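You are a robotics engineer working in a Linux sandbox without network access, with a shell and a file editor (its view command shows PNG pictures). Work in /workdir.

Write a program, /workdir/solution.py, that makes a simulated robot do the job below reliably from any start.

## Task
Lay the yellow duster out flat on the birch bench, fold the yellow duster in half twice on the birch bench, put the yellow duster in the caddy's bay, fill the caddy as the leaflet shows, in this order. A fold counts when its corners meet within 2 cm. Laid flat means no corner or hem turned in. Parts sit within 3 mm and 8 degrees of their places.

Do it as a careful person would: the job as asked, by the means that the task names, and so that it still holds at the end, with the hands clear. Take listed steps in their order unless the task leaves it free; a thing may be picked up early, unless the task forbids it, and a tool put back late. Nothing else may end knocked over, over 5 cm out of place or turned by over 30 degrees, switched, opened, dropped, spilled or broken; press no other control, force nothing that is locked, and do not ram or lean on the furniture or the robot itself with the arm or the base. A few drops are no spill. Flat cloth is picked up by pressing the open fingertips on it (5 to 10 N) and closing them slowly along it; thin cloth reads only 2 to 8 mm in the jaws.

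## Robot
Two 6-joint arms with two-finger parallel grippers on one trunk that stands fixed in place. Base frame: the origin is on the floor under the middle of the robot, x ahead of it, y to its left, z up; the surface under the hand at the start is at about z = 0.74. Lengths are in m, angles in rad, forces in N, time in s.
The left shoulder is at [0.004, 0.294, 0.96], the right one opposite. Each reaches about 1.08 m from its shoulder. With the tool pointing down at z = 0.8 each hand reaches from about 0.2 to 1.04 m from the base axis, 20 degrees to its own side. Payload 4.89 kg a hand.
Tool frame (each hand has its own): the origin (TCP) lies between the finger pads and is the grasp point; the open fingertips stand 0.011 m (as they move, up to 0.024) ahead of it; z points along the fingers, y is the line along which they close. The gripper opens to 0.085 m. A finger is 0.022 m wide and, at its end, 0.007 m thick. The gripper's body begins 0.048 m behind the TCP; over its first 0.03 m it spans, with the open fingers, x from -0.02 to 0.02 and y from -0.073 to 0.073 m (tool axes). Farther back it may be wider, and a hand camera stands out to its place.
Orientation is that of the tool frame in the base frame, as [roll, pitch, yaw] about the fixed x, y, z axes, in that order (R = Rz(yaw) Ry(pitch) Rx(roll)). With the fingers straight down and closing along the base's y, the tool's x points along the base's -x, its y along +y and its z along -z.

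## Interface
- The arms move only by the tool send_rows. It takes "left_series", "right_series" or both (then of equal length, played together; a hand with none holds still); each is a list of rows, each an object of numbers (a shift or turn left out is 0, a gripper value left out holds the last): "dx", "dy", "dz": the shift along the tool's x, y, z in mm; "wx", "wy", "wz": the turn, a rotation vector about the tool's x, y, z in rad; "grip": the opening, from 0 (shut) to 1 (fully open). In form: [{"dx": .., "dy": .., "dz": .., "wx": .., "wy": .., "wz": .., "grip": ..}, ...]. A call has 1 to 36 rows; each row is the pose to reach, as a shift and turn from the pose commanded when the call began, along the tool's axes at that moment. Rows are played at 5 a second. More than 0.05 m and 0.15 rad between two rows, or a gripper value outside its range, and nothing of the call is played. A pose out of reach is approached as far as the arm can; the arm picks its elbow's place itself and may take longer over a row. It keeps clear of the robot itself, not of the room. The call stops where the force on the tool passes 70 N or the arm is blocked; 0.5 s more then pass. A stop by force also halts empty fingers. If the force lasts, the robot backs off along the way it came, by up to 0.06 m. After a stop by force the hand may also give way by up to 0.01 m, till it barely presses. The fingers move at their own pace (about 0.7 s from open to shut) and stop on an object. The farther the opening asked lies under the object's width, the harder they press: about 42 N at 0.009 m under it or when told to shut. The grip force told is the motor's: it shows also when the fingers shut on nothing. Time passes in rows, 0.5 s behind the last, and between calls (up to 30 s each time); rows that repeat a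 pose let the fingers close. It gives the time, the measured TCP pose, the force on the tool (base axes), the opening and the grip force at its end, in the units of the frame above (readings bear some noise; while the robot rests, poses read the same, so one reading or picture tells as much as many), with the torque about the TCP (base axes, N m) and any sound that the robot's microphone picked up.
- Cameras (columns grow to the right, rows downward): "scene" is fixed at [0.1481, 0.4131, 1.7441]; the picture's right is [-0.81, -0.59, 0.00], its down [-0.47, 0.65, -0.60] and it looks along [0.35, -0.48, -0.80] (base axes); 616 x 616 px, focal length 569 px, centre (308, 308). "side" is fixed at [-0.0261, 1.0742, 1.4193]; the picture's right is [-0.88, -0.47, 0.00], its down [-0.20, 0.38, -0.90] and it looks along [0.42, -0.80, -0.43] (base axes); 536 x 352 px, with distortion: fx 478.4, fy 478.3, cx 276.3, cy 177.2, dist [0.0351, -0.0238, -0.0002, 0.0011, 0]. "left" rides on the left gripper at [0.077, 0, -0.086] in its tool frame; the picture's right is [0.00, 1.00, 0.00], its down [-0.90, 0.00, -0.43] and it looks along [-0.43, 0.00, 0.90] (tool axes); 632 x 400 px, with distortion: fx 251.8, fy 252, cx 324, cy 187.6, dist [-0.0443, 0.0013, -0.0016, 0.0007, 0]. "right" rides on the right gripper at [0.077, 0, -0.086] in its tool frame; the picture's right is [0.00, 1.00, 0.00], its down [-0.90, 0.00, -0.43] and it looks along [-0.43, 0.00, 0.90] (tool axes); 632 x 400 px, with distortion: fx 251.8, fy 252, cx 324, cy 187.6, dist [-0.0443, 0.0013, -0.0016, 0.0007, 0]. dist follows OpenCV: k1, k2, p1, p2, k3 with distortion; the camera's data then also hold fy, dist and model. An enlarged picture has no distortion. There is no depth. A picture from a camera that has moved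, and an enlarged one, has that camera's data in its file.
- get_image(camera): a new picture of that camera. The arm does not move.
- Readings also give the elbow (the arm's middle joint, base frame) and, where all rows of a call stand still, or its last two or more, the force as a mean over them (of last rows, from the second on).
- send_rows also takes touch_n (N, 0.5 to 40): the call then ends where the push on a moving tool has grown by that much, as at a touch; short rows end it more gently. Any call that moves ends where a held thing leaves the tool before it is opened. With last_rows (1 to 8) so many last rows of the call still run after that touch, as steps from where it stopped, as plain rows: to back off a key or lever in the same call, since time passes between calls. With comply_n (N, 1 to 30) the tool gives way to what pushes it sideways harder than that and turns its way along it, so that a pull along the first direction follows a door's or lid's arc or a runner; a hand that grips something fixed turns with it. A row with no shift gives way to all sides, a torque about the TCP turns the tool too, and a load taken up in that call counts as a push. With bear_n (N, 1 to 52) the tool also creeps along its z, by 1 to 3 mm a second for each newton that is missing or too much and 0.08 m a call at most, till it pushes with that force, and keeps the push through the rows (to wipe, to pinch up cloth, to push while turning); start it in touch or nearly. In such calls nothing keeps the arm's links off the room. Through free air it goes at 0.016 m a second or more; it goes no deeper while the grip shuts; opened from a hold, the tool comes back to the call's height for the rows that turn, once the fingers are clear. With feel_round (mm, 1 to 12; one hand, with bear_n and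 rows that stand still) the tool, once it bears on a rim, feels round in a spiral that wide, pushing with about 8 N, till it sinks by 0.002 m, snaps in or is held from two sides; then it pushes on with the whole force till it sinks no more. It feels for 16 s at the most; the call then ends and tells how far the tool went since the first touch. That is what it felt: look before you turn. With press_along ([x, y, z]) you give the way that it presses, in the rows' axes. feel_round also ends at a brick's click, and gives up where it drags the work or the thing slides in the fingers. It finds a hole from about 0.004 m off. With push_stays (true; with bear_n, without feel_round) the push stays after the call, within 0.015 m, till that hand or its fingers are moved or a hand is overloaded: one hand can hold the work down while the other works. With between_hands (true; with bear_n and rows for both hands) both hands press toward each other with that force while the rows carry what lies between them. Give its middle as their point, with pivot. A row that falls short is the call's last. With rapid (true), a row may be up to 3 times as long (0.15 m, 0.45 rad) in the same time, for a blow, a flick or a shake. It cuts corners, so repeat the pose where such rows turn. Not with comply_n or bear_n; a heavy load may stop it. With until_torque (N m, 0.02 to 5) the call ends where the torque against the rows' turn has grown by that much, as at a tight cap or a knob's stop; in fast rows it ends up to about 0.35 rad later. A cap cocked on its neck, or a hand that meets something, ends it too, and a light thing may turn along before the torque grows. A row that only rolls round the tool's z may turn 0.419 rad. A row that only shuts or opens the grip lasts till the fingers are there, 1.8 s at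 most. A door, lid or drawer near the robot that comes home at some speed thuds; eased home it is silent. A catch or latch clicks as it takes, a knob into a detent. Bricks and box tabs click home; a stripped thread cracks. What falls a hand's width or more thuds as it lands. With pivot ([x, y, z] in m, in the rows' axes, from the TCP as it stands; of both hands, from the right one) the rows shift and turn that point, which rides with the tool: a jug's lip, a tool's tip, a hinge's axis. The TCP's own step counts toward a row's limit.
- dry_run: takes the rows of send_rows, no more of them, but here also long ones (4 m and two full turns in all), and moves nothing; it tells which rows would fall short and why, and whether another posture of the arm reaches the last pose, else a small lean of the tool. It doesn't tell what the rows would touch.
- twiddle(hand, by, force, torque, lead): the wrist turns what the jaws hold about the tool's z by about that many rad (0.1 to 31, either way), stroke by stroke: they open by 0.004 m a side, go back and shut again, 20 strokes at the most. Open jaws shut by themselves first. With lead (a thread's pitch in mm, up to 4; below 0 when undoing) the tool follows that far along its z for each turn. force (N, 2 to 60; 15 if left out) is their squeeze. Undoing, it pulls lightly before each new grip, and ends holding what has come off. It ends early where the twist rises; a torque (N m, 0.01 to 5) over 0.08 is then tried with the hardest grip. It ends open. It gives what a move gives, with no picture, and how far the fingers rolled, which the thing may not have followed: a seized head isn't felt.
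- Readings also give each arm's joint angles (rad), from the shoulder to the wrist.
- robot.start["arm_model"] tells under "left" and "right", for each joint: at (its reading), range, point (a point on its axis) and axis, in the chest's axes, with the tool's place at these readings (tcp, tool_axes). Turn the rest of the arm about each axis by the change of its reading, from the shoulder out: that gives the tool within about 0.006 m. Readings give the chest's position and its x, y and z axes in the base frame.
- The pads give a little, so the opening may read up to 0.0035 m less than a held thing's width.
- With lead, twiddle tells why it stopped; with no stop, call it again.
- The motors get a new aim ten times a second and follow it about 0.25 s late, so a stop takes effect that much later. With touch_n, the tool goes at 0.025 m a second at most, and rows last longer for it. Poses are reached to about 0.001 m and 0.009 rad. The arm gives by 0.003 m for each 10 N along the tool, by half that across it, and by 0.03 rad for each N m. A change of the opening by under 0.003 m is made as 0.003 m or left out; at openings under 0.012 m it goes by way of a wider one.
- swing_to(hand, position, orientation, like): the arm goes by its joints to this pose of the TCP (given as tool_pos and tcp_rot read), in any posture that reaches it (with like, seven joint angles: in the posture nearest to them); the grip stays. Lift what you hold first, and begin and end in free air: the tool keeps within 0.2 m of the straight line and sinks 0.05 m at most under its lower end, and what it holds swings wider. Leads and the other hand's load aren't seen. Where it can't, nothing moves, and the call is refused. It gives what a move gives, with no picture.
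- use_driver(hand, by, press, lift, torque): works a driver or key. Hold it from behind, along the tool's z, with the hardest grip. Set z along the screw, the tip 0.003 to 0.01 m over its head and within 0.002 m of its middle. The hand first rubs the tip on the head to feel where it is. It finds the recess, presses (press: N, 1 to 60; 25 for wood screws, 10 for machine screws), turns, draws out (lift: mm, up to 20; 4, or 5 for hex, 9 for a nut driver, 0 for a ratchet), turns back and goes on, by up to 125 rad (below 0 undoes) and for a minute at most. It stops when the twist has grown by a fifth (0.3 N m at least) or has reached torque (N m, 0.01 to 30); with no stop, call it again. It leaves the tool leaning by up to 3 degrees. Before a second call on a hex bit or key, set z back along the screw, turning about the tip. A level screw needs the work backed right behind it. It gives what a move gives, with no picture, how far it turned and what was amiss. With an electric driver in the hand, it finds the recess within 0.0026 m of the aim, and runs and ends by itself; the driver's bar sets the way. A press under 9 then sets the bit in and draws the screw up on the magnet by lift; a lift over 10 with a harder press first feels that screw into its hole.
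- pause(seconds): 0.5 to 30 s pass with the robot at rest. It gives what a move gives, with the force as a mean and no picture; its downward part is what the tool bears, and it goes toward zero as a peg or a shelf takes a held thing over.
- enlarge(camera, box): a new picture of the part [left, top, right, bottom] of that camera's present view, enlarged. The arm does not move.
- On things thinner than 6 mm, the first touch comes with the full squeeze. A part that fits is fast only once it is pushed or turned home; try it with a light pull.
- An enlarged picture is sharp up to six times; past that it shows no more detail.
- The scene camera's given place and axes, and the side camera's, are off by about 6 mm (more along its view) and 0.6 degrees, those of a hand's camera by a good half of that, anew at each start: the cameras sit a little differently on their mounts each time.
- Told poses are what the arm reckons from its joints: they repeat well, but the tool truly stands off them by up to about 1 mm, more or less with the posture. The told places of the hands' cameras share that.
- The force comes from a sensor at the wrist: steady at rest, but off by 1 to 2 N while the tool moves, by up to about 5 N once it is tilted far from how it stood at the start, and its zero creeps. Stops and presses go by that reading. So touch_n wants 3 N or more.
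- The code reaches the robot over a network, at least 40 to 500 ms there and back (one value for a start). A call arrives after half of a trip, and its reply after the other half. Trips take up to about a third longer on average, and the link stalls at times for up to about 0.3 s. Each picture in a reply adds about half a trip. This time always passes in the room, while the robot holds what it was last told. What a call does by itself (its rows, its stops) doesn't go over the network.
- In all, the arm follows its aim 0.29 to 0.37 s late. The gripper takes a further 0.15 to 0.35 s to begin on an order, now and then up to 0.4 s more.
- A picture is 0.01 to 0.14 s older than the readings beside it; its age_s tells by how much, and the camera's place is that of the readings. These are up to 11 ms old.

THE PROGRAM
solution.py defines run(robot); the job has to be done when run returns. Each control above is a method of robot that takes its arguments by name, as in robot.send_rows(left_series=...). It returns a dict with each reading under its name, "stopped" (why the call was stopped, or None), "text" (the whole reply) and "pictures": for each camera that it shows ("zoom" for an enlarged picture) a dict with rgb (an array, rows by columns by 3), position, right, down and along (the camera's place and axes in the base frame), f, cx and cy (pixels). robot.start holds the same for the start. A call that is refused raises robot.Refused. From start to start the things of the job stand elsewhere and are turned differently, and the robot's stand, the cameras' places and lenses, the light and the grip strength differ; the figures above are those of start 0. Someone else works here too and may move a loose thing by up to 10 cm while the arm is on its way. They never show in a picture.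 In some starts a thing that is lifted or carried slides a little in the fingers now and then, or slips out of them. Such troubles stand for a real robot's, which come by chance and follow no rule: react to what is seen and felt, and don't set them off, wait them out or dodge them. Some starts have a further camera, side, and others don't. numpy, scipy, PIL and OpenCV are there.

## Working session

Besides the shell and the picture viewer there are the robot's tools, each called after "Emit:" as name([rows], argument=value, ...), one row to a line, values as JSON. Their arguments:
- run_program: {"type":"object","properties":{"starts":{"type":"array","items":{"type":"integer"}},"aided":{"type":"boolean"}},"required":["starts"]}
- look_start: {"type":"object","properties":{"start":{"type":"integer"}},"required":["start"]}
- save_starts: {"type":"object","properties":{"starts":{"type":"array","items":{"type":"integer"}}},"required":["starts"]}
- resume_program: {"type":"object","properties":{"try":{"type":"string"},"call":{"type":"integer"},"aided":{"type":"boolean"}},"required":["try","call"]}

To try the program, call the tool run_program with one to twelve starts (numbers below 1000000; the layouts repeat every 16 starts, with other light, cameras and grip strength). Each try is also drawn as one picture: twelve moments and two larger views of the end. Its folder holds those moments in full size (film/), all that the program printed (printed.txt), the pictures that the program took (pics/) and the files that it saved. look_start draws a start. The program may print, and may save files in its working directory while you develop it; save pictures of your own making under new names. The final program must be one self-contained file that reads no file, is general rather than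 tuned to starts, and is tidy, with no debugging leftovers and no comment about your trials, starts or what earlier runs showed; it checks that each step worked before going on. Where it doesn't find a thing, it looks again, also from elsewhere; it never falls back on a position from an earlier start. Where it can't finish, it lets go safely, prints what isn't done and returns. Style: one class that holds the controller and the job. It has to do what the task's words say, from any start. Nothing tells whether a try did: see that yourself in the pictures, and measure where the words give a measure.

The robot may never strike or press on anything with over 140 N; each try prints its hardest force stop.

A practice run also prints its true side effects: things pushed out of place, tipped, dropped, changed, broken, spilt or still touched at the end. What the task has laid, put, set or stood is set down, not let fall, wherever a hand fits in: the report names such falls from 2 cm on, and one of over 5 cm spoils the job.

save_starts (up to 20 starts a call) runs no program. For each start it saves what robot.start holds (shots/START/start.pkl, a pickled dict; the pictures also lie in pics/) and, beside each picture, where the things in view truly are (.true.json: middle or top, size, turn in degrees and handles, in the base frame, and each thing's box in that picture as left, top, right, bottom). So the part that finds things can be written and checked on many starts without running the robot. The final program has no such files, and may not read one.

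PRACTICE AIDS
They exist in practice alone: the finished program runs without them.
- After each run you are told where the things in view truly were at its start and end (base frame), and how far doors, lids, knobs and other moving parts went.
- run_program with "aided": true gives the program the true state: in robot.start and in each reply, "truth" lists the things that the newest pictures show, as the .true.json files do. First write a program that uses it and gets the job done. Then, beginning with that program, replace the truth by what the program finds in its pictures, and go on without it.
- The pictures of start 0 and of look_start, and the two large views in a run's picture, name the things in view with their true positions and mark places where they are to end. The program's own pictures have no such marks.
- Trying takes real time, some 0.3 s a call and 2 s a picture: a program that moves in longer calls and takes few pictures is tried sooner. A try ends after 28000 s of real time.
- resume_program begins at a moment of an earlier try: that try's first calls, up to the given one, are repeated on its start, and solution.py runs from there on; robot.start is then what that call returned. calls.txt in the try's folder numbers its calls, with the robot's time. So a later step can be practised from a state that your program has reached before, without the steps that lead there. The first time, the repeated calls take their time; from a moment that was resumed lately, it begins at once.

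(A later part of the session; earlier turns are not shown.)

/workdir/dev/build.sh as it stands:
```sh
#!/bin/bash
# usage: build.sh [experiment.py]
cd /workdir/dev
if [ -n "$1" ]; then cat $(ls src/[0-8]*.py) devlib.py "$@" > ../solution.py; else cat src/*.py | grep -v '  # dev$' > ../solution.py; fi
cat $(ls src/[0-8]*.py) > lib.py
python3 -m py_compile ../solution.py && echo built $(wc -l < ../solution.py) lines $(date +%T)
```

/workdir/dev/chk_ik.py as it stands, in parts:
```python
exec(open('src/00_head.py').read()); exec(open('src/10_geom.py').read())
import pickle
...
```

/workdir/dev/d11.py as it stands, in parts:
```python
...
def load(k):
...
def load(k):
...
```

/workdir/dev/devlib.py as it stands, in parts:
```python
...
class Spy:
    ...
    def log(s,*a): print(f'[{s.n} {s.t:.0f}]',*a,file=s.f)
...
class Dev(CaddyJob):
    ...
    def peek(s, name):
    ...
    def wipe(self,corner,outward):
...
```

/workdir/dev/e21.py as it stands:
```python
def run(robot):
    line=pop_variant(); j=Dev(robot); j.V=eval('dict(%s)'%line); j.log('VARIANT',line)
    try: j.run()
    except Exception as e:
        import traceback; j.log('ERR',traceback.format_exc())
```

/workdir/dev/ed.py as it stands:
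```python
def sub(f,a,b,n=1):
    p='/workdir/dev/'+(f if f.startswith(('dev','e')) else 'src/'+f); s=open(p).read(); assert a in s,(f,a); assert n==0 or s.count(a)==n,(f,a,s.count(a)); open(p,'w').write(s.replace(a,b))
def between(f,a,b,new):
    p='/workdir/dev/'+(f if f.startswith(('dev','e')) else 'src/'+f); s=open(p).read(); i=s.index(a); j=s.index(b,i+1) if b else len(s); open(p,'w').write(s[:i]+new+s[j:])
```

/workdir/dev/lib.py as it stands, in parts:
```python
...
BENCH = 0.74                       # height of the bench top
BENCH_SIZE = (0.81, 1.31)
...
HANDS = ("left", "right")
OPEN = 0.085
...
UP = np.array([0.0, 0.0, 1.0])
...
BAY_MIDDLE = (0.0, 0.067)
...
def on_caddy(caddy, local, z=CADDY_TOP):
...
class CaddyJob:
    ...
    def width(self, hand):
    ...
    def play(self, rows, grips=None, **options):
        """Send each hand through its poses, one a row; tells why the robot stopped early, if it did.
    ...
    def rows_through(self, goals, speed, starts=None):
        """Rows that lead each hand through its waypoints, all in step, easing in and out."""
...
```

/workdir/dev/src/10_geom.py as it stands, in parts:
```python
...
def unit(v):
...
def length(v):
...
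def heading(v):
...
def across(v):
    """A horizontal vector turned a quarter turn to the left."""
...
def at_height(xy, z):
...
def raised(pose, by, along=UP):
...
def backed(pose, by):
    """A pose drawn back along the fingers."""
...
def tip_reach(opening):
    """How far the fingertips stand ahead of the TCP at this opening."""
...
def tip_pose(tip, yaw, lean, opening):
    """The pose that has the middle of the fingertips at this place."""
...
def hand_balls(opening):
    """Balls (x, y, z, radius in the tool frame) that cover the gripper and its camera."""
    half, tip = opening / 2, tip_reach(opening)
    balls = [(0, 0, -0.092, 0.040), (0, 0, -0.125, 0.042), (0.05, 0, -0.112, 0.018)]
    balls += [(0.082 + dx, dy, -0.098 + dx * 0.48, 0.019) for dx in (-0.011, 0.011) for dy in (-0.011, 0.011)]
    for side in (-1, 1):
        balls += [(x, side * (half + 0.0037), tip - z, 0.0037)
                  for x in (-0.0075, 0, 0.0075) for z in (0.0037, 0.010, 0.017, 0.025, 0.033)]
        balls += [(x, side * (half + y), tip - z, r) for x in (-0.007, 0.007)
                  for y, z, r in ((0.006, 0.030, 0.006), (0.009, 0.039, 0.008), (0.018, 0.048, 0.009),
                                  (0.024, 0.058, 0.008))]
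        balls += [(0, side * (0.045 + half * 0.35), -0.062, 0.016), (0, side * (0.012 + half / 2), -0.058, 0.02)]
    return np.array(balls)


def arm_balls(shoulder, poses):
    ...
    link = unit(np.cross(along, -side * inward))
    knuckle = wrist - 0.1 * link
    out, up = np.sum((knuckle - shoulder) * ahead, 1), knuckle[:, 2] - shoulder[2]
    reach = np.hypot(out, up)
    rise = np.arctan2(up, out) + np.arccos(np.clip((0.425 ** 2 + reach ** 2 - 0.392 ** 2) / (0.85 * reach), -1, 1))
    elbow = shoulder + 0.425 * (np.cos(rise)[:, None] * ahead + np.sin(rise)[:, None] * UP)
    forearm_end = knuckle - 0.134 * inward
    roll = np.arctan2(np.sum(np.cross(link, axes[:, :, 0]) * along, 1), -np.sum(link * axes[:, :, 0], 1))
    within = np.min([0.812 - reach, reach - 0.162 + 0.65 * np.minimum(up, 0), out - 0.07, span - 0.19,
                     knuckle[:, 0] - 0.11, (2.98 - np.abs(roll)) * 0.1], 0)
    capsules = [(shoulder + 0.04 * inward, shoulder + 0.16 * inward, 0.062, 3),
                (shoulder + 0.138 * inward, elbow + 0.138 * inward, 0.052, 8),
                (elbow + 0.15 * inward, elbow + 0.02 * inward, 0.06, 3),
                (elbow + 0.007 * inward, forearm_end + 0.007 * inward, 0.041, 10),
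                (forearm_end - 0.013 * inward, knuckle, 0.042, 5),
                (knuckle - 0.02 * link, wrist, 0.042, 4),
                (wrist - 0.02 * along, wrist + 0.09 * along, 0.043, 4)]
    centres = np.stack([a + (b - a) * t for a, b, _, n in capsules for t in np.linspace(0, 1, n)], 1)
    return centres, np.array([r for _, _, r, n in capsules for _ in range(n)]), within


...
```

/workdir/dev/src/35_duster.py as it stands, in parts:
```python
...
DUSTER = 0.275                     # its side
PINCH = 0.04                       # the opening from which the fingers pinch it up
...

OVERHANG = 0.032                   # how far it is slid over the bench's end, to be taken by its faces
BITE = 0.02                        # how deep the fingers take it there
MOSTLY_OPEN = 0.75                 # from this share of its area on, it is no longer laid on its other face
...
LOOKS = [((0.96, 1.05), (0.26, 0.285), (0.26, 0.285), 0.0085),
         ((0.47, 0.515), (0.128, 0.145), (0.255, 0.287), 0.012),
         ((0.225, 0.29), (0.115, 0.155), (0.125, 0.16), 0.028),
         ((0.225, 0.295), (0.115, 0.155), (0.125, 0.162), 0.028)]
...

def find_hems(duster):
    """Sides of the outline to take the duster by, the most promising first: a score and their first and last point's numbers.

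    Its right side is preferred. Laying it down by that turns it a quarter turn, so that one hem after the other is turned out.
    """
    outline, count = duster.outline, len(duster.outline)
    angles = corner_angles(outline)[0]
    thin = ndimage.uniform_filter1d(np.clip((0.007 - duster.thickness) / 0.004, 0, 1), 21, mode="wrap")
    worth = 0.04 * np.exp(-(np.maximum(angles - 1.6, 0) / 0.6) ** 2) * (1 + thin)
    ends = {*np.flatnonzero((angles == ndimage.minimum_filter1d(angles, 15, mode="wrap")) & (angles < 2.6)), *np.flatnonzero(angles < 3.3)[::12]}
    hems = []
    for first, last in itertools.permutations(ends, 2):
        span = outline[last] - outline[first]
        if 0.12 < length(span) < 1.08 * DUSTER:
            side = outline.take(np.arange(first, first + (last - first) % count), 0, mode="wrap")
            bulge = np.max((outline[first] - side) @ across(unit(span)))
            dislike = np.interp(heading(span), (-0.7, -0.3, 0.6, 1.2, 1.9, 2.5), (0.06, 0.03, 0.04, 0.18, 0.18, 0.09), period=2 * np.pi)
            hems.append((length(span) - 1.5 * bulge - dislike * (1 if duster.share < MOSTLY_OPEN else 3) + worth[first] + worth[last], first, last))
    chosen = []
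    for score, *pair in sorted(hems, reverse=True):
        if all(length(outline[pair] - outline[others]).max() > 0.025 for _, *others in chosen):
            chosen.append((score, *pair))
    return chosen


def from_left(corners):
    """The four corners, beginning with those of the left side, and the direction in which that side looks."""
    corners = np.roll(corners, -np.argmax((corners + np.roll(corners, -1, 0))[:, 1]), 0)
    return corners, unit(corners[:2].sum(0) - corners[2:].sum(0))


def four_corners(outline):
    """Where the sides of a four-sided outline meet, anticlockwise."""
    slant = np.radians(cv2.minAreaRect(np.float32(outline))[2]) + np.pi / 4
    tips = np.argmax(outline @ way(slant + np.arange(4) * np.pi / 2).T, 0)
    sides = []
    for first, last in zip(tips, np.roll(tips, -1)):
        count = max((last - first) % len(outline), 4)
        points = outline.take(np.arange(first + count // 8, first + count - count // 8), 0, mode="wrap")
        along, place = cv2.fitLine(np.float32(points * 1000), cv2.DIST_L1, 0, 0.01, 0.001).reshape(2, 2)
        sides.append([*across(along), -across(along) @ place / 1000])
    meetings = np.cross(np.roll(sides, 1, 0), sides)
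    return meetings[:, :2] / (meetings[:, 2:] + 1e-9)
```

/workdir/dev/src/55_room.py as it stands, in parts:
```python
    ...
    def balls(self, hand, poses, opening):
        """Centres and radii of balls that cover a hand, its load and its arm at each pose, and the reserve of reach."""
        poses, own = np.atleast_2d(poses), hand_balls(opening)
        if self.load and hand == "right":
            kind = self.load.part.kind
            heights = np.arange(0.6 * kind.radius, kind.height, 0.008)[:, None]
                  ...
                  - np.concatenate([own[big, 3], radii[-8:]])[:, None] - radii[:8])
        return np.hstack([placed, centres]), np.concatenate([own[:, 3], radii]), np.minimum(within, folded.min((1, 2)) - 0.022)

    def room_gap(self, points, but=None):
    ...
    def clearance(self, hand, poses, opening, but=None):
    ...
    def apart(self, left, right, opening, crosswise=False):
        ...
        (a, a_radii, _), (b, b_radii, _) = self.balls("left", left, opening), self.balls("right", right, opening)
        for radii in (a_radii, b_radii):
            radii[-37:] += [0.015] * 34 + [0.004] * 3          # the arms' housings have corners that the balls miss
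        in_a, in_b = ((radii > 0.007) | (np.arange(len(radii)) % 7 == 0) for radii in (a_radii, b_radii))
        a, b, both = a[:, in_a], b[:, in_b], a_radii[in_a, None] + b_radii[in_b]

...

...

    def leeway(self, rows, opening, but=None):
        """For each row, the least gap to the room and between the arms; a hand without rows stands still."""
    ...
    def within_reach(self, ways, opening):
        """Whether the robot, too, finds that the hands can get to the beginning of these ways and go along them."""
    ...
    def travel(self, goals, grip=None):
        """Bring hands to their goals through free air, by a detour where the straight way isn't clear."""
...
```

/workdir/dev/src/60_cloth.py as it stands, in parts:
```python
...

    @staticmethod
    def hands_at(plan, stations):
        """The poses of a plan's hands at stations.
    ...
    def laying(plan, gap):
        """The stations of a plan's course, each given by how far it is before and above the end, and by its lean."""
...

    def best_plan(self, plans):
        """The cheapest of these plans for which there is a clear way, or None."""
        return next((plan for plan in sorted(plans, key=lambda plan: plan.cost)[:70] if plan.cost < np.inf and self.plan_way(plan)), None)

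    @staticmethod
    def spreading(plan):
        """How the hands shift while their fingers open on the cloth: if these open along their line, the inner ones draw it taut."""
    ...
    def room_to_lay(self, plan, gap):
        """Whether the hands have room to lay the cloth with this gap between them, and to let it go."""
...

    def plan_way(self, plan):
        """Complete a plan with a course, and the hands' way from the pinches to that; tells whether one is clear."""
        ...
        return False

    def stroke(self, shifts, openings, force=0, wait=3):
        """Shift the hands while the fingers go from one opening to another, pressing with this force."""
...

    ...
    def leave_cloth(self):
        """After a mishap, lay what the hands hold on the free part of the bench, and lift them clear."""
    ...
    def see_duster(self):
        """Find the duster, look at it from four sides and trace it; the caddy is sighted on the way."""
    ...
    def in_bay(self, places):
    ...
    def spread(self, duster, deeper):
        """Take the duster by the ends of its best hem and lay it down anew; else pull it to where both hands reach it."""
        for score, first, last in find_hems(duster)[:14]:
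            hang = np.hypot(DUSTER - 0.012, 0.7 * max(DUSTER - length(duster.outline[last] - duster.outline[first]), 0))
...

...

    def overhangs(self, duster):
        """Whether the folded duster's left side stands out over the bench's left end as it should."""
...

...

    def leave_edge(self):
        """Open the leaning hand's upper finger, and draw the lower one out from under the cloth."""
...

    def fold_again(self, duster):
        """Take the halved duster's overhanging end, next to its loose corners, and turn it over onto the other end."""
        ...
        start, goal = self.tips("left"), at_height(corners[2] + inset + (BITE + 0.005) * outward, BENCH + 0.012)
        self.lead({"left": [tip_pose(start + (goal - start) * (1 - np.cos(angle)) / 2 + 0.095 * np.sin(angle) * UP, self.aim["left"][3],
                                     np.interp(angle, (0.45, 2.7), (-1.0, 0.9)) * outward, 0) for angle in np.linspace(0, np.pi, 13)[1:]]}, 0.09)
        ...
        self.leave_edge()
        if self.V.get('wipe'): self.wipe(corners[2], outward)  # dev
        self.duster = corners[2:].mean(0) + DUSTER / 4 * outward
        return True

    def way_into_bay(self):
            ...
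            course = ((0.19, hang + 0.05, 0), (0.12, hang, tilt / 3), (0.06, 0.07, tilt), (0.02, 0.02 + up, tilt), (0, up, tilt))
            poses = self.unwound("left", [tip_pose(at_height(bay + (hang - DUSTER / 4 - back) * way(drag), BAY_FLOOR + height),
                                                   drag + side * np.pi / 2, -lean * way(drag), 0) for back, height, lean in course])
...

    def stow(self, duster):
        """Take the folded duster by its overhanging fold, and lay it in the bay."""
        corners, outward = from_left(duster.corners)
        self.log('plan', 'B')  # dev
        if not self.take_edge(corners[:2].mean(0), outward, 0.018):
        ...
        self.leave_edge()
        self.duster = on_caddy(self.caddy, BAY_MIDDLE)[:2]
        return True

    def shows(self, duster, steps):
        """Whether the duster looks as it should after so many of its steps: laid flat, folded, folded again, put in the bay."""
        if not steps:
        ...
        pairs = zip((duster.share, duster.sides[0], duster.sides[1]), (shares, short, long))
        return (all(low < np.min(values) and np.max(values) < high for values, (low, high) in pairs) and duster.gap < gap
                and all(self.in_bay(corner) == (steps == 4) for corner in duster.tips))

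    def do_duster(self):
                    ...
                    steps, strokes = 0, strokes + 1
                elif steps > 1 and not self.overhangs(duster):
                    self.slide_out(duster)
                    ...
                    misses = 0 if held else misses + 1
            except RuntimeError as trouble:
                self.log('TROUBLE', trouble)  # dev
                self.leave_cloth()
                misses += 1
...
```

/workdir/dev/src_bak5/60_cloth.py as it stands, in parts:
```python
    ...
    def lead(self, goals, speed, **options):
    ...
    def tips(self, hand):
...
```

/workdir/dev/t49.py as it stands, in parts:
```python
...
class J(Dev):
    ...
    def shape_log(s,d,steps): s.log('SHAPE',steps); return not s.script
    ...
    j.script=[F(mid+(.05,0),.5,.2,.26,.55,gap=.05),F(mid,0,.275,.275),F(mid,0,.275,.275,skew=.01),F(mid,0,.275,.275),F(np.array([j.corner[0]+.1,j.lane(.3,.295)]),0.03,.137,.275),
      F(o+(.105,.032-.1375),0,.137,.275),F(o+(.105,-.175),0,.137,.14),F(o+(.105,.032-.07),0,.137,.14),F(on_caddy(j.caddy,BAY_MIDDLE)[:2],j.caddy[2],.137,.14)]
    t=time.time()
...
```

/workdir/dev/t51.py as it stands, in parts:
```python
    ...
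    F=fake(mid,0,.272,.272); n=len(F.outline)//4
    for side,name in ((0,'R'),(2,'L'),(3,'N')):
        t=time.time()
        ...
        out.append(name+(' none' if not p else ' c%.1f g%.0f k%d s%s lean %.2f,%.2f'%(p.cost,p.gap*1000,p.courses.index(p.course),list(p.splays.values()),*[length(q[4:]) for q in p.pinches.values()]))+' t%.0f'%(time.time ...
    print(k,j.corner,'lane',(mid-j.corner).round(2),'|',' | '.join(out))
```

```bash
cd /workdir/runs/052_start130; cut -c1-200 log.txt; python3 -c "
import cv2,glob,numpy as np
I=[cv2.imread(f) for f in sorted(glob.glob('z_*.png'))]
I=[cv2.resize(i,(int(i.shape[1]*480/i.shape[0]),480)) for i in I]
cv2.imwrite('/workdir/v/a.png',np.hstack(I))"
```

```text
[2 7] 0.02 right [ 0.6701 -0.167   0.7932 -0.5269  0.7535 -0.4388] err [-0.4 -0.8  0.1] F [ 1.5  1.3 -0.2] w 0.0853
[3 8] 0.01 right [ 0.67   -0.1671  0.7831 -0.5269  0.7535 -0.4388] err [-0.5 -0.9  0. ] F [1.7 1.3 0.1] w 0.0853
[4 9] 0.005 right [ 0.67   -0.167   0.778  -0.5269  0.7535 -0.4388] err [-0.5 -0.8 -0.1] F [ 1.6  1.2 -0.2] w 0.0853
[5 10] 0 right [ 0.6701 -0.1666  0.7732 -0.5259  0.7548 -0.4367] err [-0.4 -0.4  0.1] F [ 1.1  1.  -0.2] w 0.0853
[6 11]    ! send_rows ['the right forearm leant on something, up to 41 N', 'hardest press of base, trunk or arm so far: 41 N']
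[6 11] -0.006 right [ 0.6712 -0.1665  0.7722 -0.5306  0.7612 -0.4377] err [ 0.7 -0.3  5.1] F [ 1.3  1.2 -0.1] w 0.0853
[8 14]    ! send_rows ['the right forearm leant on something, up to 46 N', 'hardest press of base, trunk or arm so far: 46 N']
```

View /workdir/v/a.png

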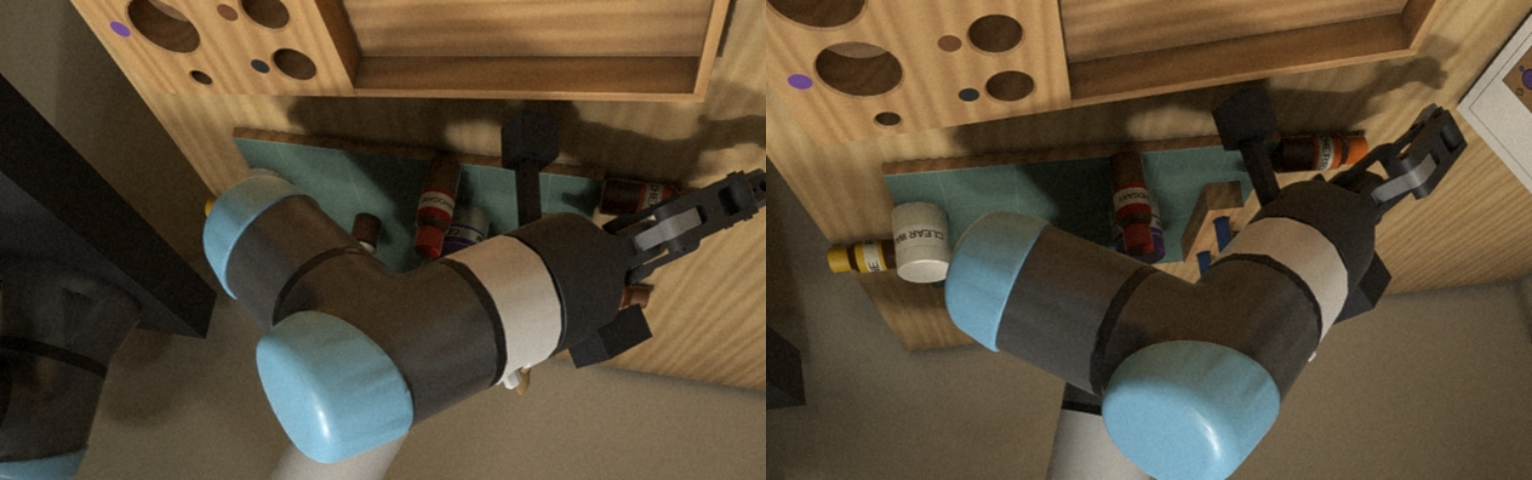

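```bash
cd /workdir/dev; cp -r src src_bak6; cat > p9.py <<'E'
from ed import *
G='src/10_geom.py'; R='src/55_room.py'; C='src/60_cloth.py'; D='src/35_duster.py'; J='src/80_job.py'
sub(G,"(0.05, 0, -0.112, 0.018)]","(0.05, 0, -0.112, 0.018), (-0.04, 0, -0.108, 0.018)]")
sub(G,"0.812 - reach","0.806 - reach")
sub(G,"knuckle, 0.042, 5)","knuckle, 0.046, 5)")
sub(R,"""        return np.hstack([placed, centres]), np.concatenate([own[:, 3], radii]), np.minimum(within, folded.min((1, 2)) - 0.022)
""","""        radii = radii + ([0.015] * 34 + [0.004] * 3)           # the arm's housings have corners that the balls miss
        return np.hstack([placed, centres]), np.concatenate([own[:, 3], radii]), np.minimum(within, folded.min((1, 2)) - 0.022)
""")
between(R,"        for radii in (a_radii, b_radii):\n","        in_a, in_b","")
between(C,"    def best_plan(self, plans):","    @staticmethod\n    def spreading",'''    def best_plan(self, plans):
        """The cheapest of these plans for which there is a clear way, or None."""
        clear = (plan for plan in sorted(plans, key=lambda plan: plan.cost)[:60] if plan.cost < np.inf and self.plan_way(plan))
        return next((plan for plan in itertools.islice(clear, 6) if self.within_reach(plan.ways, PINCH)), None)

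''')
between(C,"    def plan_way(self, plan):","    def stroke(",'''    def lifts(self, plan):
        """Ways from a plan's pinches to the top of its course: straight up at first, or aslant, or aslant and still leaning."""
        top = self.laying(plan, plan.gap)[0]
        lags = np.linspace(1, 0, 2 + int(abs(plan.line - plan.first) / 0.35))
        stops = self.hands_at(plan, np.linspace((*plan.middle[:2], min(top[2], BENCH + 0.2), plan.first, plan.gap, 0), top, len(lags)))
        for skip, leaning in ((0, 0), (1, 0), (1, 1)):
            lift = {}
            for hand, pinch in plan.pinches.items():
                poses = [tip_pose(backed(pose, -tip_reach(0))[:3], pose[3], (pose + leaning * lag * (pinch - pose))[4:], 0)
                         for pose, lag in zip(stops[hand], lags)]
                lift[hand] = np.array([raised(pinch, 1, plan.shifts[hand] + 0.03 * UP), *poses[skip:]])
            yield lift

    def choose_splays(self, plan):
        """Let the hands lean apart as little as they must to lay the cloth; tells whether there is room for that."""
        lay, free = self.laying(plan, plan.gap), {hand: [] for hand in plan.pinches}
        for splay in (0, 0.25, 0.5, 0.7) if plan.gap else (0,):
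            plan.splays = dict.fromkeys(HANDS, splay)
            for hand, poses in self.hands_at(plan, lay).items():
                free[hand] += [splay] * int(self.clearance(hand, poses, 0.02).min() > 0.006)
        for splays in sorted(itertools.product(*free.values()), key=sum):
            plan.splays = dict(zip(free, splays))
            if self.room_to_lay(plan, plan.gap):
                yield True

    def plan_way(self, plan):
        """Complete a plan with a course, and the hands' way from the pinches to that; tells whether one is clear."""
        plan.twists = {hand: pose[3] - plan.first for hand, pose in plan.pinches.items()}
        layings = (True for plan.course in plan.courses for _ in itertools.islice(self.choose_splays(plan), 2))
        for _ in itertools.islice(layings, 4):
            lay = self.hands_at(plan, self.laying(plan, plan.gap)[1:])
            for plan.lift in self.lifts(plan):
                plan.ways = {hand: np.vstack([poses, lay[hand]]) for hand, poses in plan.lift.items()}
                rows = self.rows_through(plan.ways, 0.24, {hand: poses[0] for hand, poses in plan.ways.items()})
                if self.leeway(rows, 0.012).min() > 0.004:
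                    return True
        return False

''')
# tidy generator version
between(C,"    def choose_splays(self, plan):","    def stroke(",'''    def layings(self, plan):
        """Give a plan one course after the other for which there is room, the hands leaning apart as little as they must."""
        for plan.course in plan.courses:
            lay, free = self.laying(plan, plan.gap), {hand: [] for hand in plan.pinches}
            for splay in (0, 0.25, 0.5, 0.7) if plan.gap else (0,):
                plan.splays = dict.fromkeys(HANDS, splay)
                for hand, poses in self.hands_at(plan, lay).items():
                    free[hand] += [splay] * int(self.clearance(hand, poses, 0.02).min() > 0.006)
            for splays in sorted(itertools.product(*free.values()), key=sum):
                plan.splays = dict(zip(free, splays))
                if self.room_to_lay(plan, plan.gap):
                    yield self.hands_at(plan, lay[1:])

    def plan_way(self, plan):
        """Complete a plan with a course, and the hands' way from the pinches to that; tells whether one is clear."""
        plan.twists = {hand: pose[3] - plan.first for hand, pose in plan.pinches.items()}
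        for lay in itertools.islice(self.layings(plan), 6):
            for plan.lift in self.lifts(plan):
                plan.ways = {hand: np.vstack([poses, lay[hand]]) for hand, poses in plan.lift.items()}
                rows = self.rows_through(plan.ways, 0.24, {hand: poses[0] for hand, poses in plan.ways.items()})
                if self.leeway(rows, 0.012).min() > 0.004:
                    return True
        return False

''')
between(C,"    def overhangs(self, duster):","    def leave_edge(self):",'''    def beyond_end(self, places):
        return places[..., 1] - self.corner[1] - BENCH_SIZE[1]

    def overhangs(self, corners, outward):
        """Whether the folded duster's left side stands out over the bench's left end as it should."""
        return 0 < corners[1, 0] - self.corner[0] < 0.09 and abs(self.beyond_end(corners[1]) - OVERHANG) < 0.008 and abs(outward[0]) < 0.1

    def slide_out(self, corners, outward):
        """Press the fingertips on the folded duster and slide it partly over the bench's left end."""
        places = corners[:2].mean(0) - (OVERHANG + 0.024) * outward, self.corner + (0.105, BENCH_SIZE[1] - 0.022)
        start, end = (tip_pose(at_height(place, BENCH + 0.008), yaw, (0, 0), OPEN) for place, yaw in zip(places, (heading(outward), np.pi / 2)))
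        self.log('plan', 's')  # dev
        self.travel({"left": raised(start, 0.04)}, OPEN)
        self.lead({"left": start}, 0.08)
        self.play({"left": [start] * 5 + [*self.rows_through({"left": end}, 0.09)["left"], end]}, bear_n=4)
        self.lead({"left": raised(self.aim["left"], 0.06)}, 0.12)
        self.duster = self.duster + end[:2] - start[:2]

    def take_edge(self, place, outward, thickness):
        """Take the overhanging cloth by its faces, next to a place of its edge; tells whether the hand holds all its layers.

        The cloth droops, so the lower finger comes up from beside the bench.
        """
        lean, opening, yaw = 1.0, 0.047 + thickness, heading(outward) - np.pi / 2
        tip = at_height(place - (self.beyond_end(place) - OVERHANG + BITE) * outward, BENCH + 0.006)
        lower = tip + at_height(0.004 * outward, -0.037)
        wide = tip_pose(lower + opening / 2 * at_height(-np.cos(lean) * outward, np.sin(lean)), yaw, -lean * outward, opening)
        self.travel({"left": backed(wide, 0.04)}, opening)
        self.lead({"left": wide}, 0.06)
        self.peek('wide')  # dev
        self.stroke({"left": (tip_pose(tip, yaw, -lean * outward, 0) - wide)[:3]}, (opening, 0), wait=1)
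        self.log('pinched', [self.width('left')] * 2)  # dev
        self.peek('held')  # dev
        if self.width("left") < thickness / 6:
            self.leave_edge()
            return False
        return True

''')
between(C,"    def fold_again(self, duster):","        self.lead({\"left\": [tip_pose(start",'''    def fold_again(self, corners, outward):
        """Take the halved duster's overhanging end, next to its loose corners, and turn it over onto the other end."""
        inset = -0.038 * across(outward)
        self.log('plan', 'G')  # dev
        if not self.take_edge(corners[1] + inset, outward, 0.007):
            return False
        start = self.tips("left")
        goal = at_height(corners[2] + inset + ((corners[1] - start[:2]) @ outward + 0.005) * outward, BENCH + 0.012)
''')
sub(C,"        if self.V.get('wipe'): self.wipe(corners[2], outward)  # dev\n","")
sub(C,'''    def stow(self, duster):
        """Take the folded duster by its overhanging fold, and lay it in the bay."""
        corners, outward = from_left(duster.corners)
''','''    def stow(self, corners, outward):
        """Take the folded duster by its overhanging fold, and lay it in the bay."""
''')
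sub(C,"(hang - DUSTER / 4 - back)","(hang - DUSTER / 4 - 0.006 - back)")
sub(C,'''        return (all(low < np.min(values) and np.max(values) < high for values, (low, high) in pairs) and duster.gap < gap
                and all(''','''        droop = 0.03 * (steps > 1 and self.beyond_end(duster.corners).max() > 0)
        return (all(low - droop < np.min(values) and np.max(values) < high for values, (low, high) in pairs)
                and duster.gap < gap + droop and all(''')
between(C,"                elif steps > 1 and not self.overhangs(duster):","            except RuntimeError as trouble:\n                self.log('TROUBLE', trouble)  # dev\n                self.leave_cloth()",'''                elif steps < 2:
                    deeper, strokes = 0.006 * (misses % 3), 0
                    misses = 0 if (self.fold_once if steps else self.spread)(duster, deeper) else misses + 1
                else:
                    folded = from_left(duster.corners, DUSTER / (steps - 1))
                    (self.slide_out if not self.overhangs(*folded) else self.fold_again if steps == 2 else self.stow)(*folded)
''')
between(D,"def from_left(corners):","def four_corners",'''def from_left(corners, width):
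    """The four corners, beginning with those of the left side, and the direction in which that side looks.

    That side may hang over an edge; it is put at this width from the other one.
    """
    corners = np.roll(corners, -np.argmax((corners + np.roll(corners, -1, 0))[:, 1]), 0)
    outward = unit(corners[:2].sum(0) - corners[2:].sum(0))
    return np.vstack([corners[[3, 2]] + width * outward, corners[2:]]), outward


''')
sub(D,"OVERHANG = 0.032 ","OVERHANG = 0.03  ")
between(D,"         ((0.225, 0.29)","\n\nDEBUG",'''         ((0.235, 0.275), (0.125, 0.146), (0.128, 0.15), 0.02),
         ((0.225, 0.28), (0.118, 0.149), (0.125, 0.154), 0.024)]
''')
sub(D,"(0.255, 0.287), 0.012)","(0.255, 0.287), 0.016)")
between(D,"    Its right side is preferred.",'    """\n    outline, count',"""    The side across from it is turned out as it is laid down, so that is where curls and folds are best found.
""")
sub(D,'''            hems.append((length(span) - 1.5 * bulge - dislike * (1 if duster.share < MOSTLY_OPEN else 3) + worth[first] + worth[last], first, last))
''','''            if duster.share > MOSTLY_OPEN:
                depth = (outline - outline[first]) @ across(unit(span))
                dislike = 0.4 * dislike - 2.4 * np.mean(curled * (depth / depth.max() - 0.5))
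            hems.append((length(span) - 1.5 * bulge - dislike + worth[first] + worth[last], first, last))
''')
sub(D,"    worth = 0.04","    curled = np.clip((duster.thickness - 0.003) / 0.005, 0, 1)\n    worth = 0.04")
sub(J,'''        self.duster = on_caddy(self.caddy, BAY_MIDDLE)[:2]
        self.shape_log(self.see_duster(), 4)  # dev
        if not self.in_bay(self.see_duster().corners.mean(0)):
            self.steps = 3
''','''        self.duster, self.steps = on_caddy(self.caddy, BAY_MIDDLE)[:2], 3
        self.steps += int(self.in_bay(self.see_duster().corners.mean(0)))
''')
E
python3 p9.py && ./build.sh e21.py && cat > t54.py <<'E'
from dv import *
import re
for run in sorted(glob.glob('/workdir/runs/050_*')):
    out=[]
    for f in sorted(glob.glob(run+'/shape_it*.pkl'),key=lambda f:int(re.findall(r'it(\d+)',f)[0])):
        tag,steps,t,d=pickle.load(open(f,'rb'))
        if d.share<.75 or steps: continue
        H=find_hems(d)[:3]
        out.append(tag[2:]+':'+','.join('RFLN'[int(np.round(heading(d.outline[b]-d.outline[a])/(np.pi/2)))%4]+'%.0f'%(s*100) for s,a,b in H))
    print(run[-3:],' '.join(out))
E
timeout 100 python3 t54.py; sed -i "s/((0,'R'),(2,'L'),(3,'N'))/((0,'R'),(2,'L'),(1,'F'))/; s/print(k,j.corner,'lane'/print(k,j.corner,'lane'/" t51.py;  (timeout 100 python3 -u t51.py 0 1 2 3 4 5 6 7 > o1.txt 2>&1 &  timeout 100 python3 -u t51.py 8 9 10 11 12 13 14 15 > o2.txt 2>&1; wait); cat o1.txt o2.txt
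```

```text
0 [ 0.28  -0.585] lane [0.17 0.98] | R c0.5 g172 k1 s[0, 0.25] lean 0.00,0.45 t1 | L none t11 | F c-0.3 g172 k1 s[0, 0.25] lean 0.00,0.00 t1
1 [ 0.38  -0.585] lane [0.17 0.86] | R c0.4 g172 k0 s[0, 0.25] lean 0.00,0.45 t1 | L none t79 | F c-0.3 g172 k0 s[0, 0] lean 0.00,0.00 t1
8 [ 0.33  -0.685] lane [0.17 0.96] | R c0.4 g172 k0 s[0, 0.25] lean 0.00,0.45 t2 | L none t50 | F c-0.3 g172 k0 s[0, 0] lean 0.00,0.00 t1
Traceback (most recent call last):
  File "/workdir/dev/p9.py", line 3, in <module>
    sub(G,"(0.05, 0, -0.112, 0.018)]","(0.05, 0, -0.112, 0.018), (-0.04, 0, -0.108, 0.018)]")
    ~~~^^^^^^^^^^^^^^^^^^^^^^^^^^^^^^^^^^^^^^^^^^^^^^^^^^^^^^^^^^^^^^^^^^^^^^^^^^^^^^^^^^^^^^
  File "/workdir/dev/ed.py", line 2, in sub
    p='/workdir/dev/'+(f if f.startswith(('dev','e')) else 'src/'+f); s=open(p).read(); assert a in s,(f,a); assert n==0 or s.count(a)==n,(f,a,s.count(a)); open(p,'w').write(s.replace(a,b))
                                                                        ~~~~^^^
FileNotFoundError: [Errno 2] No such file or directory: '/workdir/dev/src/src/10_geom.py'
python3.13: can't open file '/workdir/dev/t54.py': [Errno 2] No such file or directory
```

```bash
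cd /workdir/dev; sed -i "s#'src/#'#g" p9.py; cat > t54.py <<'E'
from dv import *
import re
for run in sorted(glob.glob('/workdir/runs/050_*')):
    out=[]
    for f in sorted(glob.glob(run+'/shape_it*.pkl'),key=lambda f:int(re.findall(r'it(\d+)',f)[0])):
        tag,steps,t,d=pickle.load(open(f,'rb'))
        if d.share<.75 or steps: continue
        H=find_hems(d)[:3]
        out.append(tag[2:]+':'+','.join('RFLN'[int(np.round(heading(d.outline[b]-d.outline[a])/(np.pi/2)))%4]+'%.0f'%(s*100) for s,a,b in H))
    print(run[-3:],' '.join(out))
E
python3 p9.py && ./build.sh e21.py && { timeout 60 python3 t54.py; (timeout 50 python3 -u t51.py 0 1 2 3 4 5 6 7 > o1.txt 2>&1 &  timeout 50 python3 -u t51.py 8 9 10 11 12 13 14 15 > o2.txt 2>&1; wait); cat o1.txt o2.txt; }
```

```text
built 2079 lines 04:44:34
0 [ 0.28  -0.585] lane [0.17 0.98] | R c0.5 g172 k1 s[0, 0.5] lean 0.00,0.45 t1 | L c1.5 g175 k1 s[0, 0.25] lean 0.00,0.75 t0 | F c-0.3 g172 k1 s[0, 0.25] lean 0.00,0.00 t1
1 [ 0.38  -0.585] lane [0.17 0.86] | R c0.4 g172 k0 s[0, 0] lean 0.00,0.45 t1 | L c0.6 g172 k0 s[0, 0] lean 0.00,0.60 t1 | F c-0.3 g172 k0 s[0, 0] lean 0.00,0.00 t1
2 [ 0.28  -0.585] lane [0.17 0.92] | R c0.4 g172 k0 s[0, 0.5] lean 0.00,0.45 t1 | L c0.8 g172 k0 s[0, 0.5] lean 0.25,0.60 t1 | F c-0.3 g172 k0 s[0, 0] lean 0.00,0.00 t1
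3 [ 0.38  -0.585] lane [0.17 0.86] | R c0.4 g172 k0 s[0, 0] lean 0.00,0.45 t1 | L c0.6 g172 k0 s[0, 0] lean 0.00,0.60 t1 | F c-0.3 g172 k0 s[0, 0] lean 0.00,0.00 t0
4 [ 0.38  -0.635] lane [0.17 0.94] | R c0.4 g172 k0 s[0, 0] lean 0.00,0.45 t1 | L c1.4 g175 k0 s[0, 0] lean 0.00,0.60 t1 | F c-0.3 g172 k0 s[0, 0] lean 0.00,0.00 t1
5 [ 0.38  -0.585] lane [0.17 0.91] | R c0.4 g172 k0 s[0, 0] lean 0.00,0.45 t1 | L c1.5 g175 k0 s[0, 0] lean 0.00,0.75 t0 | F c-0.3 g172 k0 s[0, 0] lean 0.00,0.00 t0
6 [ 0.28  -0.585] lane [0.17 0.93] | R c0.4 g172 k0 s[0, 0] lean 0.00,0.45 t1 | L c0.6 g172 k0 s[0, 0.7] lean 0.00,0.60 t1 | F c-0.3 g172 k0 s[0, 0] lean 0.00,0.00 t1
7 [ 0.33  -0.585] lane [0.17 0.88] | R c0.4 g172 k0 s[0, 0] lean 0.00,0.45 t1 | L c0.6 g172 k0 s[0, 0] lean 0.00,0.60 t1 | F c-0.3 g172 k0 s[0, 0] lean 0.00,0.00 t1
8 [ 0.33  -0.685] lane [0.17 0.96] | R c0.4 g172 k0 s[0, 0] lean 0.00,0.45 t2 | L c0.4 g172 k0 s[0, 0] lean 0.00,0.45 t1 | F c-0.3 g172 k0 s[0, 0] lean 0.00,0.00 t1
9 [ 0.38  -0.585] lane [0.17 0.87] | R c0.4 g172 k0 s[0, 0] lean 0.00,0.45 t1 | L c0.6 g172 k0 s[0, 0] lean 0.00,0.60 t1 | F c-0.3 g172 k0 s[0, 0] lean 0.00,0.00 t1
10 [ 0.28  -0.635] lane [0.17 0.96] | R c0.4 g172 k0 s[0, 0] lean 0.00,0.45 t1 | L c0.7 g172 k0 s[0, 0.5] lean 0.25,0.45 t1 | F c-0.3 g172 k0 s[0, 0] lean 0.00,0.00 t1
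11 [ 0.28  -0.585] lane [0.17 0.9 ] | R c0.4 g172 k0 s[0, 0] lean 0.00,0.45 t1 | L c0.7 g172 k0 s[0, 0.5] lean 0.25,0.45 t1 | F c-0.3 g172 k0 s[0, 0] lean 0.00,0.00 t1
12 [ 0.38  -0.635] lane [0.17 0.93] | R c0.4 g172 k0 s[0, 0] lean 0.00,0.45 t1 | L c0.7 g172 k0 s[0, 0] lean 0.00,0.75 t1 | F c-0.3 g172 k0 s[0, 0] lean 0.00,0.00 t0
13 [ 0.33  -0.635] lane [0.17 1.  ] | R c0.8 g172 k0 s[0, 0.25] lean 0.00,0.45 t2 | L c1.8 g132 k0 s[0, 0.25] lean 0.00,0.75 t1 | F c0.5 g175 k0 s[0, 0] lean 0.00,0.00 t1
14 [ 0.38  -0.635] lane [0.17 0.87] | R c0.4 g172 k0 s[0.25, 0.25] lean 0.00,0.25 t1 | L c0.4 g172 k0 s[0, 0] lean 0.00,0.45 t1 | F c-0.3 g172 k0 s[0, 0] lean 0.00,0.00 t1
15 [ 0.33  -0.585] lane [0.17 0.94] | R c0.4 g172 k0 s[0, 0] lean 0.00,0.45 t1 | L c1.5 g175 k0 s[0, 0] lean 0.00,0.75 t0 | F c-0.3 g172 k0 s[0, 0] lean 0.00,0.00 t0
/workdir/dev/lib.py:600: RuntimeWarning: divide by zero encountered in divide
  dislike = 0.4 * dislike - 2.4 * np.mean(curled * (depth / depth.max() - 0.5))
/workdir/dev/lib.py:600: RuntimeWarning: invalid value encountered in divide
  dislike = 0.4 * dislike - 2.4 * np.mean(curled * (depth / depth.max() - 0.5))
/workdir/dev/lib.py:600: RuntimeWarning: invalid value encountered in multiply
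  dislike = 0.4 * dislike - 2.4 * np.mean(curled * (depth / depth.max() - 0.5))
```

```bash
cd /workdir/dev; python3 - <<'E'
from ed import *
D='35_duster.py'
sub(D,"(depth / depth.max() - 0.5)","(depth / DUSTER - 0.5)")
sub(D,"        if all(length(outline[pair]","        if len(chosen) < 14 and all(length(outline[pair]")
sub('60_cloth.py',"find_hems(duster)[:14]","find_hems(duster)")
sub('60_cloth.py',"for score, first, last in find_hems","for score, first, last in find_hems")
E
./build.sh e21.py; time timeout 60 python3 -u t54.py
```

```text
built 2079 lines 04:46:14
124 2:N47,N41,N40 3:L50,L42,L39 4:N49,N42,N39 6:N39,R35,N32 7:N42,R42,N33
125 2:R38,R33,R33 3:R51,R41,R40 4:R47,R39,R39
126 3:N55,N45,N44 4:R48,N41,R38
127 3:R58,R47,R43 4:F41,R39,L31
128 3:R56,R44,R43 4:R52,R42,R41
129 2:N48,N44,N39 3:R49,R44,R40 4:R41,R32,N31 5:F40,L35,R29
130 2:N40,N34,R33 3:R35,R32,N32
131 3:L41,L36,F34 4:N47,N43,N39 5:R59,R50,R48 6:R37,F35,R29 7:N44,L41,N34
132 2:R54,R45,R42 3:R49,R40,R40
133 3:N36,N27,N27 5:N53,N44,N43 6:R62,R52,R50 7:L55,L46,L45 8:L59,L48,L48
134 1:N42,R42,R33 2:L37,N33,R31 3:N42,R38,N36 4:L54,L44,L41 5:L55,L44,L44 6:N63,N54,N53 7:F40,R36,F31 8:L37,N33,L29
135 1:R34,R29,R28 2:L49,N45,L40 3:N38,L36,L34 4:N34,L33,N25 5:R46,R38,R35 7:L55,L47,L44
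real	0m3.410s
user	0m3.548s
sys	0m0.058s
```

```bash
cd /workdir/dev; sed -i 's/F(o+(.105,.032-.1375),0,.137,.275)/F(o+(.105,.029-.1375-.008),0,.137,.259)/; s/F(o+(.105,.032-.07),0,.137,.14)/F(o+(.105,.03-.069-.006),0,.137,.125)/' t49.py; (timeout 100 python3 -u t49.py 0 1 2 3 4 5 6 7 > o1.txt 2>&1 &  timeout 100 python3 -u t49.py 8 9 10 11 12 13 14 15 > o2.txt 2>&1; wait); cat o1.txt o2.txt | sed "s/('tug', 0.016, 8), //g"
```

```text
0 4 [0, 'X', 1, 1, ('tug', 0.0035, 8), 1, 'F', 2, 's', 2, 'G', 3, 's', 3, 'B', 4] 221 cpu 2
1 4 [0, 'X', 1, 1, ('tug', 0.0035, 8), 1, 'F', 2, 's', 2, 'G', 3, 's', 3, 'B', 4] 229 cpu 1
2 4 [0, 'X', 1, 1, ('tug', 0.0035, 8), 1, 'F', 2, 's', 2, 'G', 3, 's', 3, 'B', 4] 223 cpu 1
3 4 [0, 'X', 1, 1, ('tug', 0.0035, 8), 1, 'F', 2, 's', 2, 'G', 3, 's', 3, 'B', 4] 230 cpu 1
4 4 [0, 'X', 1, 1, ('tug', 0.0035, 8), 1, 'F', 2, 's', 2, 'G', 3, 's', 3, 'B', 4] 226 cpu 1
5 4 [0, 'X', 1, 1, ('tug', 0.0035, 8), 1, 'F', 2, 's', 2, 'G', 3, 's', 3, 'B', 4] 233 cpu 1
6 4 [0, 'X', 1, 1, ('tug', 0.0035, 8), 1, 'F', 2, 's', 2, 'G', 3, 's', 3, 'B', 4] 222 cpu 1
7 4 [0, 'X', 1, 1, ('tug', 0.0035, 8), 1, 'F', 2, 's', 2, 'G', 3, 's', 3, 'B', 4] 230 cpu 1
8 4 [0, 'X', 1, 1, ('tug', 0.0035, 8), 1, 'F', 2, 's', 2, 'G', 3, 's', 3, 'B', 4] 223 cpu 1
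9 4 [0, 'X', 1, 1, ('tug', 0.0035, 8), 1, 'F', 2, 's', 2, 'G', 3, 's', 3, 'B', 4] 233 cpu 1
10 4 [0, 'X', 1, 1, ('tug', 0.0035, 8), 1, 'F', 2, 's', 2, 'G', 3, 's', 3, 'B', 4] 229 cpu 1
11 4 [0, 'X', 1, 1, ('tug', 0.0035, 8), 1, 'F', 2, 's', 2, 'G', 3, 's', 3, 'B', 4] 222 cpu 1
12 4 [0, 'X', 1, 1, ('tug', 0.0035, 8), 1, 'F', 2, 's', 2, 'G', 3, 's', 3, 'B', 4] 226 cpu 1
13 4 [0, 'X', 1, 1, ('tug', 0.0035, 8), 1, 'F', 2, 's', 2, 'G', 3, 's', 3, 'B', 4] 226 cpu 3
14 4 [0, 'X', 1, 1, ('tug', 0.0035, 8), 1, 'F', 2, 's', 2, 'G', 3, 's', 3, 'B', 4] 233 cpu 1
15 4 [0, 'X', 1, 1, ('tug', 0.0035, 8), 1, 'F', 2, 's', 2, 'G', 3, 's', 3, 'B', 4] 229 cpu 1
```

```bash
cd /workdir/dev; cat build.sh; cat e21.py; cat queue.txt; wc -l src/*; ls /workdir
```

```text
#!/bin/bash
# usage: build.sh [experiment.py]
cd /workdir/dev
if [ -n "$1" ]; then cat $(ls src/[0-8]*.py) devlib.py "$@" > ../solution.py; else cat src/*.py | grep -v '  # dev$' > ../solution.py; fi
cat $(ls src/[0-8]*.py) > lib.py
python3 -m py_compile ../solution.py && echo built $(wc -l < ../solution.py) lines $(date +%T)
def run(robot):
    line=pop_variant(); j=Dev(robot); j.V=eval('dict(%s)'%line); j.log('VARIANT',line)
    try: j.run()
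    except Exception as e:
        import traceback; j.log('ERR',traceback.format_exc())
    24 src/00_head.py
   159 src/10_geom.py
    65 src/20_cam.py
    92 src/25_paint.py
    65 src/27_room.py
   108 src/30_caddy.py
   117 src/35_duster.py
   167 src/40_parts.py
   164 src/50_ctl.py
   215 src/55_room.py
   457 src/60_cloth.py
   283 src/70_fill.py
    43 src/80_job.py
     4 src/90_run.py
  1963 total
__pycache__
dev
mont.py
pics
runs
shots
solution.py
start0
tab.py
v
```

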